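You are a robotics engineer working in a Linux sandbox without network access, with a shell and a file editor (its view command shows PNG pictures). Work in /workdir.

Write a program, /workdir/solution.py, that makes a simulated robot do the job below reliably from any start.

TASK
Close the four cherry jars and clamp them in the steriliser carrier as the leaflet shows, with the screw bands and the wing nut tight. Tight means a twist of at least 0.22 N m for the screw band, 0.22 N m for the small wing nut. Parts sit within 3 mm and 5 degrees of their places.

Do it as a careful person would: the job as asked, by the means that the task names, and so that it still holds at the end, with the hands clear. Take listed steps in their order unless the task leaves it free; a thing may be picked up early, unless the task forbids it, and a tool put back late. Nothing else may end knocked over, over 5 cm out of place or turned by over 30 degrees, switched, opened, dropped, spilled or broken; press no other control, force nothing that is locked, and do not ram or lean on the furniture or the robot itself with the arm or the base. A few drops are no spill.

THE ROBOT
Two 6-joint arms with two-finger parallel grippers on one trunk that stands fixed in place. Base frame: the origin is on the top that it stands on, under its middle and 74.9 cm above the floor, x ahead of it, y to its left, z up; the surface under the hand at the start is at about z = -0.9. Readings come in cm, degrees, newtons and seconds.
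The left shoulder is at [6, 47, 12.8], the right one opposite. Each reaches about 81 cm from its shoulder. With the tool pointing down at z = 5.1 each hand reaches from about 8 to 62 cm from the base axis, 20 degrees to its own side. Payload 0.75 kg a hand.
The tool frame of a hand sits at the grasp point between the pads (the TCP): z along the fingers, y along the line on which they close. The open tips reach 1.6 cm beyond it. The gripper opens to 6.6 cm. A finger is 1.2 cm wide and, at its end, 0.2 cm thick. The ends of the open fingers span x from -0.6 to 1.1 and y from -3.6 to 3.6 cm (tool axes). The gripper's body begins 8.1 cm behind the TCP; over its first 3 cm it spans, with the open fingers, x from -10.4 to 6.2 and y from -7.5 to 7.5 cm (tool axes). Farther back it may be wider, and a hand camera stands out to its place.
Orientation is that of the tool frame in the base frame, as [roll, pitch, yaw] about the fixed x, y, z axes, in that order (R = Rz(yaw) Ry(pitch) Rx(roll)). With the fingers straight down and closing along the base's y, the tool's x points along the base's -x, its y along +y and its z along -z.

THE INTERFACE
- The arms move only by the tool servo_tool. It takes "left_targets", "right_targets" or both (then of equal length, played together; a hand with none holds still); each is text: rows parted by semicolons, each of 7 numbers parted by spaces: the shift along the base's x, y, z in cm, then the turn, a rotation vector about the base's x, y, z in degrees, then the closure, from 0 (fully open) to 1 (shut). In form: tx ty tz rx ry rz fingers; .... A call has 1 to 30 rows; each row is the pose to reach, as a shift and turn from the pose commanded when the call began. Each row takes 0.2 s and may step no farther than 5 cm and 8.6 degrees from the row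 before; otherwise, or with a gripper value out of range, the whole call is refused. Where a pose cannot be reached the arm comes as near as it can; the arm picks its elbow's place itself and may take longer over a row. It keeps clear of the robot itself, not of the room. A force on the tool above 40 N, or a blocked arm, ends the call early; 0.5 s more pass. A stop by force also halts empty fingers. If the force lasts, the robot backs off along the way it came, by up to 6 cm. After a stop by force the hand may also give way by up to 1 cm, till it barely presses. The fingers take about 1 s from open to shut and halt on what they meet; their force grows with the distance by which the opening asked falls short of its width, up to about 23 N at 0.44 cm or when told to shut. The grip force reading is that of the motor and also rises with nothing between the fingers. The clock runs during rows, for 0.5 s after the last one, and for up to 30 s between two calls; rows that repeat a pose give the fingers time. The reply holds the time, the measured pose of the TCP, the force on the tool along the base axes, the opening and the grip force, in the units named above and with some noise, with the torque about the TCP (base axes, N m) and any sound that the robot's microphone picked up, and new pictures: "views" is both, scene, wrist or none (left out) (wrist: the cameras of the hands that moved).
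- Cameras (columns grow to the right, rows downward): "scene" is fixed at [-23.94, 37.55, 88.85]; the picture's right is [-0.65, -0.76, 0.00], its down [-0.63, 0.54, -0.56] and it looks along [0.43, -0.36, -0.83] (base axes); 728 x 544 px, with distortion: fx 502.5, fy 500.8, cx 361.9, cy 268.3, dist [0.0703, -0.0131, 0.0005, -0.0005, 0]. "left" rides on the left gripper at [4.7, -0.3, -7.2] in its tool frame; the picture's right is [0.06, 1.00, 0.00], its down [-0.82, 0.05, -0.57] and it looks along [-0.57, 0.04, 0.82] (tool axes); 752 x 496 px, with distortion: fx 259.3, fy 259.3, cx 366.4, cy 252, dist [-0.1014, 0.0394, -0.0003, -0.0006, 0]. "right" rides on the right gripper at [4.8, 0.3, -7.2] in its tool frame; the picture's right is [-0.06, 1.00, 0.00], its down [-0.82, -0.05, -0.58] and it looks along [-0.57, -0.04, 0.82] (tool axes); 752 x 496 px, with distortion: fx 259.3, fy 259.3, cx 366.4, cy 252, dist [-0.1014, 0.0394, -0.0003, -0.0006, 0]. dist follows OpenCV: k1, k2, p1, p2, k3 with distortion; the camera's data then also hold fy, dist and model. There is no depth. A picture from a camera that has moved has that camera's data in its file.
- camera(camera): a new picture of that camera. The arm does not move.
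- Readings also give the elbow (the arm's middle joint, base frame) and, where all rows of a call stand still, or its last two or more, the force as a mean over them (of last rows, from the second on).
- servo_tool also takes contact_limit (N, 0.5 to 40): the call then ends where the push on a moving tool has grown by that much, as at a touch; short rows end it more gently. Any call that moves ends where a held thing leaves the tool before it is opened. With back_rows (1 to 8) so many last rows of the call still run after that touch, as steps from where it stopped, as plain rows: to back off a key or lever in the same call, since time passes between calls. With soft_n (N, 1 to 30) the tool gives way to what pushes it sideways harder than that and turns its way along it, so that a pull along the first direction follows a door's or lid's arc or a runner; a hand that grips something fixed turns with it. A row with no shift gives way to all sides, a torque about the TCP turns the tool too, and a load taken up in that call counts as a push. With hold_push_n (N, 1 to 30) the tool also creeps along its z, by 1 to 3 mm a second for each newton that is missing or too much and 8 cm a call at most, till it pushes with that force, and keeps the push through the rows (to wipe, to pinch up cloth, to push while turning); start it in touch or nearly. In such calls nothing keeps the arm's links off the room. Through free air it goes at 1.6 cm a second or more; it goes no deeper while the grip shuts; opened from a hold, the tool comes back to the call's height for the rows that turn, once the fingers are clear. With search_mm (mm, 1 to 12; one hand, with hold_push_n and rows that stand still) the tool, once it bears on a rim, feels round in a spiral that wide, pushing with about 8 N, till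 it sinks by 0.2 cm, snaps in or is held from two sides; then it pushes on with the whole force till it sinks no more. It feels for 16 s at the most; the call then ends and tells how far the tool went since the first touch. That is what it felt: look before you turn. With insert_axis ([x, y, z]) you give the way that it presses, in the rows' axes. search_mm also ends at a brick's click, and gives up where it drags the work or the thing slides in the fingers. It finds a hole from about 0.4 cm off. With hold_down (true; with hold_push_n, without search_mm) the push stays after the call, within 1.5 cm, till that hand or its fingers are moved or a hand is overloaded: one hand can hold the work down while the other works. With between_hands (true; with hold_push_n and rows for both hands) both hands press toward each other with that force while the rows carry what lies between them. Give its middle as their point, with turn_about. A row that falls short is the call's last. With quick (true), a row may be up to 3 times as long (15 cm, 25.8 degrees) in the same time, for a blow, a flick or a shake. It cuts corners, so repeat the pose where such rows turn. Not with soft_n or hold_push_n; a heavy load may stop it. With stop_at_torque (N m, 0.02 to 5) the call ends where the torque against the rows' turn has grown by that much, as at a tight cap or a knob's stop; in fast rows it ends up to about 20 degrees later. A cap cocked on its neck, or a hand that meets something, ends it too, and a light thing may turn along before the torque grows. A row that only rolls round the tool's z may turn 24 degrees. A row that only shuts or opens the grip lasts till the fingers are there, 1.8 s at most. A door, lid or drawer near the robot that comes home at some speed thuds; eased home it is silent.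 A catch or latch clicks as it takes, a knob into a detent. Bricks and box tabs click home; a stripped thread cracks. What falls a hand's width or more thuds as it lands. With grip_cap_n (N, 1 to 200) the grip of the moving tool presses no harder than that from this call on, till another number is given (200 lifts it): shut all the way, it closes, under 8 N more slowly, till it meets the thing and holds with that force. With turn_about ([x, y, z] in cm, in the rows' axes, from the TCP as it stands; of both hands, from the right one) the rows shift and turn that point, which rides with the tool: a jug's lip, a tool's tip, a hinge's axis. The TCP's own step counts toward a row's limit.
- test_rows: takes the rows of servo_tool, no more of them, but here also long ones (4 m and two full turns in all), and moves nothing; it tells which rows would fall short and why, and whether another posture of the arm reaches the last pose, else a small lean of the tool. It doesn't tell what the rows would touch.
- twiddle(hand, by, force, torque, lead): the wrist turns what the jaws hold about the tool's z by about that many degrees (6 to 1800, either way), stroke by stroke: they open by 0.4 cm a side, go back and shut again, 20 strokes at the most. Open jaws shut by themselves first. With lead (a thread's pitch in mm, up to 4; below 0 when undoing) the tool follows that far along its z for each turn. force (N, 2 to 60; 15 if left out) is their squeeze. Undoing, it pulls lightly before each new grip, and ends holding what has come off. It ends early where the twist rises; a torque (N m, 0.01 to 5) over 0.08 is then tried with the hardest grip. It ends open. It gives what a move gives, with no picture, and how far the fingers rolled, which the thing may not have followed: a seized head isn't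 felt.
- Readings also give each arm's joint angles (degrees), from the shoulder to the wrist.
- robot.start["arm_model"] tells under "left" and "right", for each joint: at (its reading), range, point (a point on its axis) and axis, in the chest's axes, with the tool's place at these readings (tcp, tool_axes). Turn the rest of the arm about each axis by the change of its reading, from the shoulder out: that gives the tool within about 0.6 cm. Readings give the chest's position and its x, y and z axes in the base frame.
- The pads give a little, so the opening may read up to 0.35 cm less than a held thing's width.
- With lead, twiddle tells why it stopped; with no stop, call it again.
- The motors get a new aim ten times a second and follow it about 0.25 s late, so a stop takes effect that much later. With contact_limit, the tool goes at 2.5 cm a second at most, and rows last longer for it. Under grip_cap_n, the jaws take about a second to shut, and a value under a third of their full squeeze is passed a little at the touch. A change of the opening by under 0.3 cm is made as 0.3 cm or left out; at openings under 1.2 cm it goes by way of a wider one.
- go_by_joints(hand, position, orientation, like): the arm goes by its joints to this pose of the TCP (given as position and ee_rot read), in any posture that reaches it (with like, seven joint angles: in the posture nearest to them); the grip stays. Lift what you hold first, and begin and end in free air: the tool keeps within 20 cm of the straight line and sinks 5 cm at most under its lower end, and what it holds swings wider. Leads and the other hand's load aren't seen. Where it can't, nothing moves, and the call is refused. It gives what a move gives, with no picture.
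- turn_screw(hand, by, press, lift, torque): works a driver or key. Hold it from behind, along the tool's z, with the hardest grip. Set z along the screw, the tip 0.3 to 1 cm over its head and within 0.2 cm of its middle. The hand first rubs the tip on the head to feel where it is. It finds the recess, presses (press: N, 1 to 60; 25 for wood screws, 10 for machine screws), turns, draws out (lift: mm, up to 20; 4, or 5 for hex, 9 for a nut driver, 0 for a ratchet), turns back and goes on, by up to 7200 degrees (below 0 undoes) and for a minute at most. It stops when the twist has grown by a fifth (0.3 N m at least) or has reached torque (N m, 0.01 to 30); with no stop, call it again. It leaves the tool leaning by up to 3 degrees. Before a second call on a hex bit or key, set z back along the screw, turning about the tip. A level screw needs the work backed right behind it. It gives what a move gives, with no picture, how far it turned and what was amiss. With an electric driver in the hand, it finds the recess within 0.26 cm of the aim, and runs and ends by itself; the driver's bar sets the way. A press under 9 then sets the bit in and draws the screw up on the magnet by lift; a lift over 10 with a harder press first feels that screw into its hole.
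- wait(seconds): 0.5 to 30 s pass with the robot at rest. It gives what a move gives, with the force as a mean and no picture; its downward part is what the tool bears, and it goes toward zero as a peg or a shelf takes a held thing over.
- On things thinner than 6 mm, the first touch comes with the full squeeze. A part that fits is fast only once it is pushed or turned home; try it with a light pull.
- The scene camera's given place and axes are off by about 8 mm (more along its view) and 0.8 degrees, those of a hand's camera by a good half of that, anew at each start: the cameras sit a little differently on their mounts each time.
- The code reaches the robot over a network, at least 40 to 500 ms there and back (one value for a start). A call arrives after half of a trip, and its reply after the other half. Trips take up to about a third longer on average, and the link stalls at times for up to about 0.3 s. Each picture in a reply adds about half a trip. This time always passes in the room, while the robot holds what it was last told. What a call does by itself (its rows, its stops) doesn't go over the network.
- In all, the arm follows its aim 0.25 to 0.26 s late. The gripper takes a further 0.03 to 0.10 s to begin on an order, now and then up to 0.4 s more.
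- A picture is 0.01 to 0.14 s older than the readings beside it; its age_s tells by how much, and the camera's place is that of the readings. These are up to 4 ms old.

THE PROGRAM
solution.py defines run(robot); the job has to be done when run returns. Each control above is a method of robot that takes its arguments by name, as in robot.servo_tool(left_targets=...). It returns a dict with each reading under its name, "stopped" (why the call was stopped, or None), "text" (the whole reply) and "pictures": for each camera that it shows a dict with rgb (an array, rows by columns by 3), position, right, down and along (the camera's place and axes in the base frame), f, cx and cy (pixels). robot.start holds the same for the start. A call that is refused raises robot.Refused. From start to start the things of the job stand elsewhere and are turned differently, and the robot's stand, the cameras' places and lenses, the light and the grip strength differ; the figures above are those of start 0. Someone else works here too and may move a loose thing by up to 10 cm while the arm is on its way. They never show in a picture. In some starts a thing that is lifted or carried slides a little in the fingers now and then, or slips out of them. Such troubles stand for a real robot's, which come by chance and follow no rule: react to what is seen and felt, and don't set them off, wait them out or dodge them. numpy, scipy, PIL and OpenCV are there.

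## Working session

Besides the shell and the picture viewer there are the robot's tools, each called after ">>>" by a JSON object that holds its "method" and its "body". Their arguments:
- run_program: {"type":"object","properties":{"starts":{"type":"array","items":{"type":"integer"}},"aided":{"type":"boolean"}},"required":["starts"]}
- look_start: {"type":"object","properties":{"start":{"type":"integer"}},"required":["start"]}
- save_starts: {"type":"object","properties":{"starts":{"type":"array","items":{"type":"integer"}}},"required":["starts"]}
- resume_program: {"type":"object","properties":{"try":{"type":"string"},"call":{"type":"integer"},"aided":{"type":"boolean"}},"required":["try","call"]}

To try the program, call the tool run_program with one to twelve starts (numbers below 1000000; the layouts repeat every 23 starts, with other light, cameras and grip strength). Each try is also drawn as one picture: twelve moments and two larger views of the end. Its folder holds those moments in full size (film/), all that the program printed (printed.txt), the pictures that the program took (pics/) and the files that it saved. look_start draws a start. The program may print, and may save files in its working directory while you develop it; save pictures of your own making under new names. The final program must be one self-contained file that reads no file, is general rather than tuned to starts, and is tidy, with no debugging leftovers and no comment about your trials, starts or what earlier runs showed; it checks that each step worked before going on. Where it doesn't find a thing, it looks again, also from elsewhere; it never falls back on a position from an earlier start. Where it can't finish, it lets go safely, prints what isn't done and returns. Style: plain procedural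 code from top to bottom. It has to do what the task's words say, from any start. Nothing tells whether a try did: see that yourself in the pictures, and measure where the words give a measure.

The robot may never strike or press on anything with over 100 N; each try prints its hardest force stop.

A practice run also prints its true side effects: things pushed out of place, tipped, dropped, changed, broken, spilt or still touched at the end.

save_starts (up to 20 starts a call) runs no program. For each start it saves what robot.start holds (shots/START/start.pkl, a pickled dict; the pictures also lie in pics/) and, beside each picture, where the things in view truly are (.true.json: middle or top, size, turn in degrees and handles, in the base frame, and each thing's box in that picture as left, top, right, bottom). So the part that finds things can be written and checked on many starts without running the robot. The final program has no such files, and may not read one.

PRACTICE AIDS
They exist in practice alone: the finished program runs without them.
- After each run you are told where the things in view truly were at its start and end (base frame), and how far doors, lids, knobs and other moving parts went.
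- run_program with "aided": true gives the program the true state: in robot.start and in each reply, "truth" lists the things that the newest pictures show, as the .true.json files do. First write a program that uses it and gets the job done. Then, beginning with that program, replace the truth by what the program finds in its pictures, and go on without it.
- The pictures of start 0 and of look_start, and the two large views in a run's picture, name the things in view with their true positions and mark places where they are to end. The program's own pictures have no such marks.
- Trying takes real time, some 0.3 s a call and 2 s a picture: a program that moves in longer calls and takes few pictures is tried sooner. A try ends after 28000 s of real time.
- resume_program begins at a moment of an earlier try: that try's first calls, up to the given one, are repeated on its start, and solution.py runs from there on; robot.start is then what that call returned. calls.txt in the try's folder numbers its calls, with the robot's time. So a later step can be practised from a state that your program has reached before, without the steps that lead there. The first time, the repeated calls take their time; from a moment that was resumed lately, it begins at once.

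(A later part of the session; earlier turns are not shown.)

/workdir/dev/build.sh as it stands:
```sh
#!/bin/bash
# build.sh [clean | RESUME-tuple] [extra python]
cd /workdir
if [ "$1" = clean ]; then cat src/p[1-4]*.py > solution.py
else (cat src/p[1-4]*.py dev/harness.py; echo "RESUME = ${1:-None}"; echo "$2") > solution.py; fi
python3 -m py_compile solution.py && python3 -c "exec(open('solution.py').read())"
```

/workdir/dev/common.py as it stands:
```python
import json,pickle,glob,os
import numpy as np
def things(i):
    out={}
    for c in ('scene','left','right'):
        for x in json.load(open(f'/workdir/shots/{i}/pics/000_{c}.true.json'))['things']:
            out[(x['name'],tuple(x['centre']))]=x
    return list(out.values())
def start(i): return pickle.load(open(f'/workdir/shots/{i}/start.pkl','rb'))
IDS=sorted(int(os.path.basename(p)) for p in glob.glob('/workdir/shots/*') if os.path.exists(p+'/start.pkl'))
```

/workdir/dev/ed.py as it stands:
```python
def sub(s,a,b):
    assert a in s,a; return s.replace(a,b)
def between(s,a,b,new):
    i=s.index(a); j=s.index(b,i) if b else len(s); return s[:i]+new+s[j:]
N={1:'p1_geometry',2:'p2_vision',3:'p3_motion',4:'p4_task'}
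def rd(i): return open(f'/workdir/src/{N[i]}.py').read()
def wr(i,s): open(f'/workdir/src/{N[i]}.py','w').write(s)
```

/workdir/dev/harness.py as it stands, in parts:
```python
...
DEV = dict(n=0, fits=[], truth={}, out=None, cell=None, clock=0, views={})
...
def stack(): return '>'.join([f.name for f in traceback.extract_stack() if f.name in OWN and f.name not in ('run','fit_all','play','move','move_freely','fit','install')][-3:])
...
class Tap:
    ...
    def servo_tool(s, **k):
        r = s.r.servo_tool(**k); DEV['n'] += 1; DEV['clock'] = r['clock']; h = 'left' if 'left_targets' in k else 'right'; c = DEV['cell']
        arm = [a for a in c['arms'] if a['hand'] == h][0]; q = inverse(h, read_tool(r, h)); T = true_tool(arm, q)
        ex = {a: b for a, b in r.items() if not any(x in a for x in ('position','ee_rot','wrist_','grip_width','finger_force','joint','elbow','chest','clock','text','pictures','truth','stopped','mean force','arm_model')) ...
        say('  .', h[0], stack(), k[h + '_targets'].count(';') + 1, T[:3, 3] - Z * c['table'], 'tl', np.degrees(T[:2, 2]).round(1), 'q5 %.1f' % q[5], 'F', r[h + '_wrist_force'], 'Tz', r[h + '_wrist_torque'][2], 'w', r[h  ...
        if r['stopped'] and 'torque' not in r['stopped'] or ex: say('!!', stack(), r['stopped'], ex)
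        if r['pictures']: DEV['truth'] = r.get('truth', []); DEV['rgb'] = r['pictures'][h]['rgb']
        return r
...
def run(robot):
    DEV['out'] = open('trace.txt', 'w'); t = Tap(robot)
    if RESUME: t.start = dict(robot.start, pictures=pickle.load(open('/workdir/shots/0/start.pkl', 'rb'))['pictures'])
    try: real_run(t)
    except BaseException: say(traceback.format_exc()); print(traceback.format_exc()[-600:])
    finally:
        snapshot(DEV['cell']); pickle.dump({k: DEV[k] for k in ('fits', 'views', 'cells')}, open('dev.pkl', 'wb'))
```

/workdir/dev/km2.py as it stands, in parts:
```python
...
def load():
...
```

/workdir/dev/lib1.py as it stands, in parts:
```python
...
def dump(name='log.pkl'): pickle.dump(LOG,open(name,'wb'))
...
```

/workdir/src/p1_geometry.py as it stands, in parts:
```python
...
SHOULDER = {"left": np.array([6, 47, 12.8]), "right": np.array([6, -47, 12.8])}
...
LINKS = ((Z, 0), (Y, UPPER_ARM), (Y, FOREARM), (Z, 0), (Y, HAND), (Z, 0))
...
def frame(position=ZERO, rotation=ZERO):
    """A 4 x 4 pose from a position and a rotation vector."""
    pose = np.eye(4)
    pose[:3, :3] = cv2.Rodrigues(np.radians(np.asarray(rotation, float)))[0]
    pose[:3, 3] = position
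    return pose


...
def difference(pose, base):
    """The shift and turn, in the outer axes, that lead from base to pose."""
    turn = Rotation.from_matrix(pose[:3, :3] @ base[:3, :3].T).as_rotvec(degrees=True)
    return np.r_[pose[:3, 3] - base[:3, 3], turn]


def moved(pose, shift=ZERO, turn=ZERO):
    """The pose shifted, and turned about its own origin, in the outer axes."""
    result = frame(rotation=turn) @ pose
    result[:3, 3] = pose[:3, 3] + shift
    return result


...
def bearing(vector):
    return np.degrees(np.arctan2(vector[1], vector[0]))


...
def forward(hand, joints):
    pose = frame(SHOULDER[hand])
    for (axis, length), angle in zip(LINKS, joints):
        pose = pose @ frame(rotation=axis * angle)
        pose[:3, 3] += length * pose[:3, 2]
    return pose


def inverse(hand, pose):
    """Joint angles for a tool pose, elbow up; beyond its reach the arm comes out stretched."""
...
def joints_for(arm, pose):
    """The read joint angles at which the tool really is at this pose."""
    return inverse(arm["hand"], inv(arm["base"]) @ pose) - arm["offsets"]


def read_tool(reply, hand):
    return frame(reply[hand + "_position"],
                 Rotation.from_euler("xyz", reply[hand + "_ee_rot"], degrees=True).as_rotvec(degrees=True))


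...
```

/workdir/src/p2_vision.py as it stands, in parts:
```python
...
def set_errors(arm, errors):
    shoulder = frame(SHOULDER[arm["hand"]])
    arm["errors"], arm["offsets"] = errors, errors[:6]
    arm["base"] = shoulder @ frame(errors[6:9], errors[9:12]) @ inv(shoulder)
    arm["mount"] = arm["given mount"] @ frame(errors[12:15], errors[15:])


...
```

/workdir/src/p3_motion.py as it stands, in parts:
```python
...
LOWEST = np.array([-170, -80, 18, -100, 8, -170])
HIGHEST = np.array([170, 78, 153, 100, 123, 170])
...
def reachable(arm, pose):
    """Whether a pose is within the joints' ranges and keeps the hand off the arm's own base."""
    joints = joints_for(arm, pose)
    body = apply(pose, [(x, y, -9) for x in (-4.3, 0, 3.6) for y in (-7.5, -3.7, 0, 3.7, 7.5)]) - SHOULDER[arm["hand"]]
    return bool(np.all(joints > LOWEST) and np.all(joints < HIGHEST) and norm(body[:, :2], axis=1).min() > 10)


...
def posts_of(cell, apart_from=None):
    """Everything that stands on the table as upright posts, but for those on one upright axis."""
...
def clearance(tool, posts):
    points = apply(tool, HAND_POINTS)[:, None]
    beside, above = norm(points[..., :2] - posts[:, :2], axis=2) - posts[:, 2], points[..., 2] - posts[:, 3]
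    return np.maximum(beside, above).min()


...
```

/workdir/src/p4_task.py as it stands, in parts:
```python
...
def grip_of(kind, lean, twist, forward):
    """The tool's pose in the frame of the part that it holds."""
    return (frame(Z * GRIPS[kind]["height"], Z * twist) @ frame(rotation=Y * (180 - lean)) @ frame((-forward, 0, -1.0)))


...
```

```bash
cd /workdir; python3 - <<'EOF'
import pickle,numpy as np
np.set_printoptions(precision=2,suppress=True,linewidth=200)
D=pickle.load(open('/workdir/runs/022_start6/dev.pkl','rb'))
for n in range(380,404):
    a=D['cells'][n]['arms'][0]; print(n,a['joints'],a['aim']-a['joints'])
EOF
```

```text
380 [ 66.48  49.63  46.24   6.8   84.81 -25.9 ] [-0.15 -0.69  0.16 -0.13 -0.06  0.08]
381 [ 66.42  49.59  46.14   6.66  85.22 -25.9 ] [ 0.06  0.04  0.1   0.13 -0.41 -0.  ]
382 [ 66.42  49.59  46.14   6.66  85.22 -25.9 ] [ 0.06  0.04  0.1   0.13 -0.41 -0.  ]
383 [ 66.47  49.62  46.26   6.48  84.99 -25.86] [-0.05  1.46  0.83  0.06  0.19 -0.05]
384 [ 66.54  49.6   46.33   6.29  84.87 -10.28] [-0.12  1.48  0.77  0.26  0.32  0.1 ]
385 [66.67 49.6  46.38  6.15 85.03  5.26] [-0.24  1.48  0.71  0.39  0.15  0.27]
386 [66.8  49.84 45.95  6.04 85.62 21.12] [-0.38  1.24  1.14  0.5  -0.43  0.12]
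387 [66.94 50.07 45.5   6.   86.06 36.8 ] [-0.51  1.01  1.59  0.54 -0.87  0.16]
388 [67.08 50.35 45.    5.89 86.35 52.63] [-0.66  0.73  2.1   0.66 -1.16  0.04]
389 [67.14 50.5  44.77  5.91 86.43 68.11] [-0.71  0.58  2.33  0.64 -1.25  0.27]
390 [67.16 50.79 44.32  5.86 86.71 83.77] [-0.74  0.29  2.78  0.69 -1.53  0.33]
391 [67.45 51.11 42.16  5.31 88.96 84.27] [-0.29 -0.31  2.16  0.55 -2.25 -0.5 ]
392 [67.61 51.6  39.45  4.63 91.92 84.34] [-0.16 -0.49  2.71  0.68 -2.96 -0.07]
393 [67.61 51.6  39.45  4.63 91.92 84.34] [-0.16 -0.49  2.71  0.68 -2.96 -0.07]
394 [66.63 50.48 43.47  5.68 87.61 84.27] [-0.21 -0.69  0.43  0.13 -0.06 -0.2 ]
395 [66.6  49.04 46.92  6.52 84.5  83.86] [-0.21 -0.66  0.37  0.13 -0.04 -0.2 ]
396 [ 66.46  49.15  45.8    7.15  86.11 -25.72] [ 0.14 -0.11  0.43 -0.13 -0.06 -0.2 ]
397 [ 66.44  49.1   45.91   6.68  84.74 -25.91] [ 0.02 -0.23  0.43 -0.13 -0.06 -0.17]
398 [ 66.47  49.39  47.23   6.67  84.34 -25.95] [ 0.05  0.16  0.28 -0.08 -0.02  0.2 ]
399 [ 66.34  49.4   46.08   6.79  84.98 -25.92] [ 0.06 -0.69 -0.18 -0.13  0.02  0.2 ]
400 [ 66.34  49.4   46.08   6.79  84.98 -25.92] [ 0.06 -0.69 -0.18 -0.13  0.02  0.2 ]
401 [ 66.26  49.39  46.09   6.97  84.86 -26.14] [ 0.08  0.01 -0.01 -0.18  0.12  0.22]
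402 [ 66.26  49.39  46.09   6.97  84.86 -26.14] [ 0.08  0.01 -0.01 -0.18  0.12  0.22]
403 [ 66.2   49.45  46.05   7.1   84.84 -26.42] [ 0.06  1.44  0.92 -0.26  0.    0.28]
```

```bash
cd /workdir; python3 - <<'EOF'
exec(open('/workdir/dev/ed.py').read())
s=open('dev/harness.py').read()
s=sub(s,"""        ex = {a: b""","""        C = DEV.setdefault('C', {}).setdefault(h, read_tool(s.start, h)); row = np.array(k[h + '_targets'].split(';')[-1].split(), float); C = DEV['C'][h] = moved(C, row[:3], row[3:6])
        DEV.setdefault('log', []).append((DEV['n'], h, stack(), q, inverse(h, C), np.r_[r[h + '_wrist_force'], r[h + '_wrist_torque']], row))
        ex = {a: b""")
s=sub(s,"('fits', 'views', 'cells')}","('fits', 'views', 'cells', 'log')}")
open('dev/harness.py','w').write(s)
EOF
dev/build.sh None "def survey(cell): raise RuntimeError('survey')
def fit_all(cell, kind):
    real_fit_all(cell, kind); raise RuntimeError('x')"
```

```text
(no output)
```

>>> {"method": "run_program", "body": {"starts": [6], "aided": true}}

```text
start 6: the program ran to its end; ended at 287 s after 160 calls; force stops 0; side effects: none; picture: runs/026_start6/film.png
truly, at the start (base frame, cm): small cherry jar middle [8.2, 7.9, 3.5], turned 7.0 degrees; glass stopper middle [8.4, -24.7, 0.9], turned 72.0 degrees; small cherry jar middle [23.8, 41.7, 3.5], turned -26.0 degrees; glass stopper middle [38.8, -30.7, 0.9], turned 35.0 degrees; small cherry jar middle [30.9, 29.5, 3.5], turned -175.0 degrees; glass stopper middle [44.7, -3.0, 0.9], turned -90.0 degrees; small cherry jar middle [9.1, 22.2, 3.5], turned -107.0 degrees; glass stopper middle [2.1, -14.2, 0.9], turned -12.0 degrees; hold-down cross middle [39.2, 44.4, 1.0], turned -22.0 degrees; screw band middle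 [48.2, -18.7, 0.7], turned 63.0 degrees; screw band middle [20.2, -24.6, 0.7], turned -15.0 degrees; screw band middle [26.5, -14.5, 0.7], turned 71.0 degrees; screw band middle [47.5, 9.0, 0.7], turned -44.0 degrees; small wing nut middle [33.9, 21.7, 0.8], turned 23.0 degrees; steriliser carrier middle [29.7, 6.9, 6.2], turned -96.0 degrees; leaflet middle [70.3, 15.3, 13.2], turned -99.0 degrees
truly, at the end (base frame, cm): small cherry jar middle [34.3, 10.8, 4.3], turned -29.0 degrees; glass stopper middle [8.4, -24.7, 0.9], turned 72.0 degrees; small cherry jar middle [25.1, 3.1, 4.3], turned -106.0 degrees; glass stopper middle [38.8, -30.7, 0.9], turned 35.0 degrees; small cherry jar middle [26.0, 11.4, 4.3], turned 149.0 degrees; glass stopper middle [44.7, -3.0, 0.9], turned -90.0 degrees; small cherry jar middle [33.4, 2.4, 4.3], turned -38.0 degrees; glass stopper middle [2.1, -14.2, 0.9], turned -12.0 degrees; hold-down cross middle [39.2, 44.4, 1.0], turned -22.0 degrees; screw band middle [48.2, -18.7, 0.7], turned 63.0 degrees; screw band middle [20.2, -24.6, 0.7], turned -15.0 degrees; screw band middle [26.5, -14.5, 0.7], turned 71.0 degrees; screw band middle [47.5, 9.0, 0.7], turned -44.0 degrees; small wing nut middle [33.9, 21.7, 0.8], turned 23.0 degrees; steriliser carrier middle [29.7, 6.9, 6.2], turned -96.0 degrees
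Not done: x
```

```bash
cd /workdir; python3 - <<'EOF'
import pickle,numpy as np
np.set_printoptions(precision=1,suppress=True,linewidth=200)
D=pickle.load(open('/workdir/runs/026_start6/dev.pkl','rb'))
for n,h,st,q,c,F,row in D['log']:
    if 'look' not in st and (n<12 or 30<n<110): print(n,h[0],st[-14:],c-q,F[:3])
EOF
```

```text
1 l om>park>travel [-0.4 -0.9  1.2  1.4 -1.  -0.3] [ 2.7 -2.1  2.5]
2 r gs>scan>travel [ 0.6 -0.9  1.2 -1.  -1.1 -0.1] [-2.3 -7.7 -4.8]
4 r gs>scan>travel [ 1.2 -0.3  1.1 -0.6 -0.6  0.9] [0.9 4.2 3.9]
6 r gs>scan>travel [ 0.3 -0.3  0.4 -0.9 -0.5  0.1] [-3.4 -3.4 -5. ]
8 r gs>scan>travel [ 0.4  0.3 -0.7 -0.8 -0.   0.7] [-3.7 -4.5 -3.7]
10 r gs>scan>travel [-0.2 -0.5 -0.8 -0.9 -0.  -0.3] [ 0.9  0.2 -1.7]
31 l gs>scan>travel [-0.2 -0.   0.5  1.  -0.9 -0.2] [-3.3  3.3 -4.1]
33 l gs>scan>travel [-0.7  0.1 -0.   1.3 -0.5 -1.7] [-2.6  3.9 -2.4]
35 l gs>scan>travel [-0.5 -1.3  0.9  1.  -0.4 -0.3] [ 3.8 -2.9  1.7]
37 l gs>scan>travel [-1.1 -1.   1.4  1.2 -1.5 -0.8] [ 2.1 -2.7  1.7]
39 l carrier>travel [-0.8 -0.  -0.3  1.  -0.5 -0.9] [-2.  6. -3.]
41 l carrier>travel [-1.  -0.9  1.6  2.3 -1.6 -2. ] [ 0.3 -5.3  0.9]
43 l carrier>travel [ 0.2 -0.7  1.1 -0.1 -3.1  0.4] [-2.9  3.9 -2.6]
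45 l carrier>travel [-0.8 -0.3  1.2 -0.6 -2.3  0.1] [ 1.3 -0.3  1.3]
47 l carrier>travel [-0.3  0.9 -1.4 -0.1  0.6 -0. ] [-3.3  3.9 -2.5]
49 l carrier>travel [ 0.8 -0.9  1.5 -2.2 -2.2  1.9] [ 3.4 -3.9  1.3]
51 l pick>travel [-0.3  0.2 -0.   0.7 -0.6 -0.1] [-0.7 -0.7 -1. ]
53 l pick>close_in [-0.7  1.2  0.1  1.  -0.9 -1.4] [ 0.2 -1.3  2.1]
55 l lose_in>settle [-0.9  1.4 -0.1  1.1 -0.7 -1.5] [1.2 0.  2.9]
57 l in>set_opening [-0.7  0.9 -0.5  1.  -0.6 -1.3] [-0.6  0.3  0.2]
58 l in>set_opening [-0.7  0.9 -0.5  1.  -0.6 -1.3] [-0.7 -0.2  0.6]
59 l pick>rise [-0.6  0.1 -1.2  0.9 -0.3 -1.3] [ 0.  -0.1 -5.9]
60 l travel [-0.7  1.2 -0.6  1.  -0.8 -0.7] [ 0.6  0.3 -0.3]
62 l ert>dab>settle [-0.7  0.9 -0.5  1.  -0.8 -0.4] [ 0.5 -1.5  0.9]
63 l insert>dab [-0.6  0.5 -0.2  1.2 -1.  -1.1] [-0.1  0.9  0.9]
64 l insert>lower [-0.5  0.8 -0.2  1.  -1.3 -0.8] [-1.5  3.   8.5]
65 l insert>lower [-0.5  1.7  0.   1.  -0.8 -0.8] [-3.4  6.3 12.7]
66 l let_go [-0.5  0.3 -0.6  1.  -1.1 -0.7] [-4.7  8.6 -0.9]
67 l go>set_opening [-0.5  0.5 -0.8  1.1 -0.3 -1. ] [-2.2  4.7  0.3]
68 l go>set_opening [-0.5  0.5 -0.8  1.1 -0.3 -1. ] [-2.9  5.   0. ]
69 l rise [-0.5 -1.  -0.4  1.  -0.5 -0.7] [ 1.   0.3 -3. ]
71 l pick>travel [-1.5 -0.2  1.3  1.  -1.  -1.8] [ 2.7 -2.5  1.7]
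73 l pick>close_in [-1.1  1.8  0.3  1.1 -1.5 -1.9] [2.1 1.5 2.5]
75 l lose_in>settle [-0.8  1.8 -0.7  1.1 -1.3 -1.3] [-3.3 -0.5 -1.3]
76 l lose_in>settle [-1.   1.4 -0.3  1.  -1.6 -1.5] [ 0.5  1.1 -1.8]
77 l lose_in>settle [-0.6  1.8  0.3  0.9 -1.4 -1.1] [ 0.2 -1.   2.2]
78 l lose_in>settle [-0.8  1.4 -0.2  1.3 -1.3 -1.7] [ 0.2 -1.3 -1.4]
80 l in>set_opening [-0.9  1.3 -0.1  1.1 -1.2 -1.8] [ 3.1  0.7 -0.3]
81 l in>set_opening [-0.9  1.3 -0.1  1.1 -1.2 -1.8] [ 3.2 -0.4  0.4]
82 l pick>rise [-0.8  1.1 -0.7  1.1 -1.5 -1.3] [-0.9 -1.2 -5.8]
83 l travel [-0.5  0.2 -0.5  1.3 -0.5 -0.8] [ 0.  -0.5  0.1]
85 l ert>dab>settle [-0.3 -0.1 -0.7  1.1 -0.8 -0.5] [-0.9  3.1 -3.3]
86 l ert>dab>settle [-0.4 -0.2 -0.6  1.1 -0.9 -0.6] [-1.3  3.8 -2.3]
87 l insert>dab [-0.5  0.1  0.3  1.1 -1.2 -0.6] [ 0.2 -0.8  0.1]
88 l insert>lower [-0.4  0.3 -0.2  1.2 -0.9 -0.9] [ 0.  -0.2  1.2]
89 l insert>lower [-0.4  1.2  0.2  1.3 -0.5 -0.9] [-2.   0.   9.7]
90 l let_go [-0.4 -0.3 -0.4  1.2 -1.1 -0.8] [-3.4  7.5 -3.3]
91 l go>set_opening [-0.4 -0.1 -0.3  1.2 -1.1 -0.8] [-2.2  5.3 -1.4]
92 l go>set_opening [-0.4 -0.1 -0.3  1.2 -1.1 -0.8] [-3.5  5.5 -1. ]
93 l rise [-0.4 -1.3 -0.2  1.2 -1.1 -0.8] [-1.   0.1 -3.1]
95 l pick>travel [-0.7 -0.1  0.6  0.8 -0.7 -1. ] [ 1.7 -4.1  1.7]
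97 l pick>close_in [-0.7  1.2  0.2  0.9 -0.9 -1.3] [ 1.  -0.9  2.4]
99 l lose_in>settle [-0.4  1.6 -0.3  1.  -0.6 -1.1] [ 0.  -1.2  2.5]
101 l lose_in>settle [-0.4  1.4 -0.8  0.9 -0.8 -0.9] [-0.7  3.7 -0.4]
102 l in>set_opening [-0.6  1.1 -0.4  1.  -0.9 -1.1] [ 1.2 -1.5 -0.4]
103 l in>set_opening [-0.6  1.1 -0.4  1.  -0.9 -1.1] [ 0.7 -1.1  0.5]
104 l pick>rise [-0.6  0.7 -1.   1.  -1.  -1.1] [-0.2  0.3 -5.8]
105 l travel [ 0.2 -0.   0.1 -0.2  0.2 -0.1] [ 0.7 -1.   0.9]
107 l ert>dab>settle [ 0.4 -1.5 -0.2 -0.2  0.1 -0.1] [ 5.6 -9.1 -1.6]
108 l ert>dab>settle [ 0.5 -1.3 -1.4 -0.1  0.3  0.3] [ 1.  -2.5 -4.1]
109 l ert>dab>settle [ 0.3 -0.8 -0.9  0.1  0.3 -0.1] [ 1.2 -1.7 -3.7]
```

```bash
cd /workdir; cat > dev/t15.py <<'EOF'
import pickle,sys,numpy as np
exec(open('/workdir/src/p1_geometry.py').read())
np.set_printoptions(precision=2,suppress=True,linewidth=200)
def jac(h,q):
    T=forward(h,q); return np.array([difference(forward(h,q+0.01*e),T)*np.r_[[0.01]*3,[np.pi/180]*3]/np.radians(0.01) for e in np.eye(6)])
def heights(h,q):
    pose=frame(SHOULDER[h]); out=[]
    for (axis,length),a in zip(LINKS,q):
        pose=pose@frame(rotation=axis*a); pose[:3,3]+=length*pose[:3,2]; out.append(pose.copy())
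    return np.array([out[1][2,2],out[2][2,2],out[5][2,2],out[5][2,0]])
def grav(h,q): return np.array([(heights(h,q+0.01*e)-heights(h,q))/np.radians(0.01) for e in np.eye(6)])
for run in sys.argv[1:]:
  D=pickle.load(open(f'/workdir/runs/{run}/dev.pkl','rb'))
  for h in ('left','right'):
    L=[l for l in D['log'] if l[1]==h and 'look' not in l[2]]
    q=np.array([l[3] for l in L]); C=[forward(h,l[4]) for l in L]; tau=np.array([jac(h,l[3])@l[5] for l in L]); G=np.array([grav(h,l[3]) for l in L])
    def res(v,show=False):
        lag=np.array([inverse(h,moved(c,v[:3])@frame(rotation=v[3:])) for c in C])-q; R=[]
        for j in range(6):
            A=np.c_[tau[:,j],G[:,j]]; co=np.linalg.lstsq(A,lag[:,j],rcond=1e-3)[0]; R.append(lag[:,j]-A@co)
            if show: print(j,'K %.1f'%np.degrees(1/co[0]),co[1:],'rms %.2f'%R[-1].std(),'mad %.2f'%(1.48*np.median(abs(R[-1]))),'lag sd %.2f'%lag[:,j].std(),'tau sd %.2f'%tau[:,j].std())
        return np.concatenate(R)
    v=least_squares(res,np.zeros(6),loss='soft_l1',f_scale=0.2).x; print(run,h,len(L),v); r=res(v,True).reshape(6,-1).T
    pickle.dump((L,r,v),open(f'/tmp/r_{h}.pkl','wb'))
EOF
OMP_NUM_THREADS=1 python3 dev/t15.py 026_start6
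```

```text
026_start6 left 99 [ 0.01 -0.01  0.87  0.89 -0.74  0.04]
0 K -294.5 [ 0.  0. -0.  0.] rms 0.21 mad 0.18 lag sd 0.22 tau sd 0.31
1 K -228.7 [0.73 0.8  0.21 0.3 ] rms 0.47 mad 0.43 lag sd 0.69 tau sd 1.52
2 K -251.6 [ 0.    0.63  0.01 -0.14] rms 0.35 mad 0.35 lag sd 0.51 tau sd 1.62
3 K -315.6 [-0.    0.    0.49  0.03] rms 0.14 mad 0.13 lag sd 0.17 tau sd 0.20
4 K -900.7 [0.   0.   0.15 0.17] rms 0.30 mad 0.32 lag sd 0.31 tau sd 0.80
5 K -24.0 [0.  0.  0.  0.5] rms 0.25 mad 0.25 lag sd 0.29 tau sd 0.06
026_start6 right 16 [ 0.1   0.09  0.75 -0.95 -0.94  0.06]
0 K 360.7 [-0. -0.  0.  0.] rms 0.28 mad 0.30 lag sd 0.29 tau sd 0.31
1 K 55.1 [ 1.14  0.3   0.99 -0.46] rms 0.30 mad 0.41 lag sd 0.46 tau sd 0.42
2 K -326.7 [0.   0.61 0.86 0.11] rms 0.50 mad 0.33 lag sd 0.62 tau sd 1.85
3 K 111.1 [ 0.    0.    0.52 -0.01] rms 0.15 mad 0.15 lag sd 0.20 tau sd 0.14
4 K -649.9 [ 0.    0.    0.04 -0.07] rms 0.23 mad 0.20 lag sd 0.26 tau sd 1.26
5 K -32.4 [ 0.    0.   -0.    0.48] rms 0.26 mad 0.19 lag sd 0.31 tau sd 0.05
```

```bash
cd /workdir; python3 - <<'EOF'
import pickle,numpy as np
exec(open('/workdir/src/p1_geometry.py').read())
np.set_printoptions(precision=2,suppress=True,linewidth=200)
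SAG = np.array([0, 0.55, 0.4, 0, 0.25, 0])
D=pickle.load(open('/workdir/runs/026_start6/dev.pkl','rb'))
L,r,v=pickle.load(open('/tmp/r_left.pkl','rb'))
E=[];J=[];S=[]
for (n,h,st,q,c,F,row) in L:
    real=moved(forward(h,c),v[:3])@frame(rotation=v[3:]); a=D['cells'][n]['arms'][1]
    E.append(difference(real,forward(h,a['aim']-SAG))); J.append(inverse(h,real)-a['aim']); S.append(difference(forward(h,q),real))
E=np.array(E);J=np.array(J);S=np.array(S)
print(E.mean(0),E.std(0),abs(E).max(0)); print(J.mean(0),J.std(0)); print(S.mean(0),S.std(0))
EOF
```

```text
[ 0.03 -0.05  0.56 -0.38 -0.21 -0.02] [0.13 0.18 0.38 0.42 0.29 0.18] [0.31 0.36 1.34 1.25 0.78 0.71]
[ 0.02 -1.02 -0.73 -0.01  0.14  0.01] [0.18 0.54 0.37 0.14 0.27 0.22]
[-0.19  0.25 -0.97  1.08  0.76 -0.02] [0.22 0.27 0.67 0.79 0.59 0.25]
```

```bash
cd /workdir; cat dev/t12.py; grep "^21" /tmp/t12.txt; tail -3 /tmp/t12.txt | cut -c1-200; cat > /tmp/a.py <<'EOF'
import glob
for f in sorted(glob.glob('/workdir/src/p[1-4]*.py')): exec(open(f).read())
np.set_printoptions(precision=1,suppress=True,linewidth=200)
arm={'hand':'left','given mount':np.eye(4)}; set_errors(arm,np.zeros(18))
cell={'table':-0.5,'loose':[],'placed':[]}
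posts=posts_of(cell)
for lean in (-24,-16,-8,0,8,16,24,32,40):
    s=''
    for rel in range(0,360,15):
        pose=frame((17.5,39,-0.5),Z*(bearing([11.5,-8])+rel))@grip_of('nut',lean,0,0.15)
        j=joints_for(arm,pose)
        s+= ' E ' if j[2]>153 else ' J ' if not(np.all(j>LOWEST)and np.all(j<HIGHEST)) else ' B ' if not reachable(arm,pose) else ' H ' if not reachable(arm,moved(pose,Z*3.2)) else '%2d '%min(9,10*clearance(pose,posts))
    print('%3d'%lean,s)
EOF
python3 /tmp/a.py; python3 - <<'EOF'
import pickle
s=pickle.load(open('/workdir/shots/0/start.pkl','rb'))
m=s['arm_model']['left']
print([j['range'] for j in m['joints']] if 'joints' in m else m)
EOF
```

```text
from off import *
from common import things, IDS, start
for f in ('p3_motion','p4_task'): exec(open(f'/workdir/src/{f}.py').read())
class R: pass
for st in map(int,sys.argv[1:]):
    th=things(st); r=R(); r.start=start(st); z0=th[0]['foot_top_z'][0]
    P=[dict(kind=KIND[t['name']],pose=frame([*t['centre'][:2],z0],Z*t['yaw'])) for t in th]
    for p in P:
        if p['kind']=='leaflet': p['pose']=p['pose']@frame(rotation=Z*90)@frame(-9.65*X)
    C=[p for p in P if p['kind']=='carrier']
    if not C: continue
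    cell=dict(arms=[new_arm(r,h) for h in SIDE],table=z0,loose=[p for p in P if p['kind']!='carrier'],placed=[],carrier=C[0]['pose']); out=''; t=time.time()
    for kind in SEATS:
        out+=' | '
        while (seats:=empty_seats(cell,kind)) and any(p['kind']==kind for p in cell['loose']):
            part,i,rt=choose_route(cell,kind,seats)
            if rt['merit']==-np.inf:
                rt=plan_relay(cell,part,cell['carrier']@seats[i]); out+='RELAY%s>%s '%(part['pose'][:2,3],rt and rt['to'][:2,3])
            if rt: out+='%s%.0f(%.1f) '%(rt['arm']['hand'][0],np.degrees(np.arccos(-rt['grip'][2,2].clip(-1,1))),rt['merit'])
            if kind=='band':
                a,p,g=plan_strokes(cell,kind,cell['carrier']@seats[i]); out+='' if a else 'NOSTROKE '
            cell['loose']=[p for p in cell['loose'] if p is not part]; cell['placed'].append(dict(kind=kind,seat=seats[i]))
    print(st,out,'%.0fs'%(time.time()-t),flush=True)
19  | l0(3.0) l0(2.9) r0(2.8) l0(2.3)  | r0(3.0) r0(2.9) r0(2.9) l8(2.3)  | r0(2.9) r0(2.8) r0(2.7) r16(2.1)  | l0(2.0)  | l0(2.3)  30s
20  | l0(3.0) l0(2.9) l0(2.9) l0(2.3)  | r0(3.0) l0(2.9) r8(2.6) r16(1.9)  | r0(3.0) r0(2.4) l8(2.4) r16(1.4)  | l0(2.0)  | l0(2.2)  14s
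22  | l0(3.0) l0(2.9) l0(2.9) l0(2.7)  | r0(3.0) r0(2.9) l16(2.3) r16(2.1)  | r0(3.0) r0(2.8) r16(2.2) r16(1.7)  | l0(2.2)  | l0(2.5)  32s
-24  9  9  9  4  B  B  B  B  E  E  E  E  E  E  E  E  E  B  B  B  B  4  9  9 
-16  9  9  8  B  B  B  B  B  B  E  E  E  E  E  E  E  B  B  B  B  B  B  8  9 
 -8  1 -1 -5  B  B  B  B  B  B  B  B  E  E  E  B  B  B  B  B  B  B  B -5 -1 
  0 -8 -11  B  B  B  B  B  B  B  B  B  B  J  B  B  B  B  B  B  B  B  B  B -11 
  8  E  E  B  B  B  B  B  B  B  B  B -36  J -36  B  B  B  B  B  B  B  B  B  E 
 16  E  E  E  E  B  B  B  B  B  B -25  J  J  J -25  B  B  B  B  B  B  E  E  E 
 24  E  E  E  E  E  B  B  B  B -8 -11  J  J  J -11 -8  B  B  B  B  E  E  E  E 
 32  E  E  E  E  E  B  B  B  B  2  5  J  J  J  5  2  B  B  B  B  E  E  E  E 
 40  E  E  E  E  B  B  B  B  9  9  J  J  J  J  J  9  9  B  B  B  B  E  E  E 
{'at': [53.38, 22.92, 0.0, 63.88, 0.08, 94.56, 52.84], 'range': [[-175.0, 175.0], [-104.0, 70.0], [0.0, 0.0], [2.0, 178.0], [-175.0, 175.0], [-105.0, 126.0], [-175.0, 175.0]], 'point': [[6.0, 47.0, -4.8], [6.0, 47.0, 0.0], [6.0, 47.0, 0.0], [16.24, 33.22, 25.32], [28.15, 17.19, 26.43], [34.11, 9.18, 26.99], [33.95, 9.37, 16.52]], 'axis': [[0.0, 0.0, -1.0], [0.8026, 0.5965, 0.0], [0.0, 0.0, 0.0], [0.8026, 0.5965, 0.0], [-0.5956, 0.8013, -0.0557], [0.8026, 0.5965, -0.0014], [0.0153, -0.0183, 0.9997]], 'slides': [False, False, False, False, False, False, False], 'tcp': [33.81, 9.55, 7.02], 'tool_axes': [[-0.9999, 0.0086, 0.0147], [0.0089, 0.9998, 0.0181], [-0.0145, 0.0183, -0.9997]]}
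```

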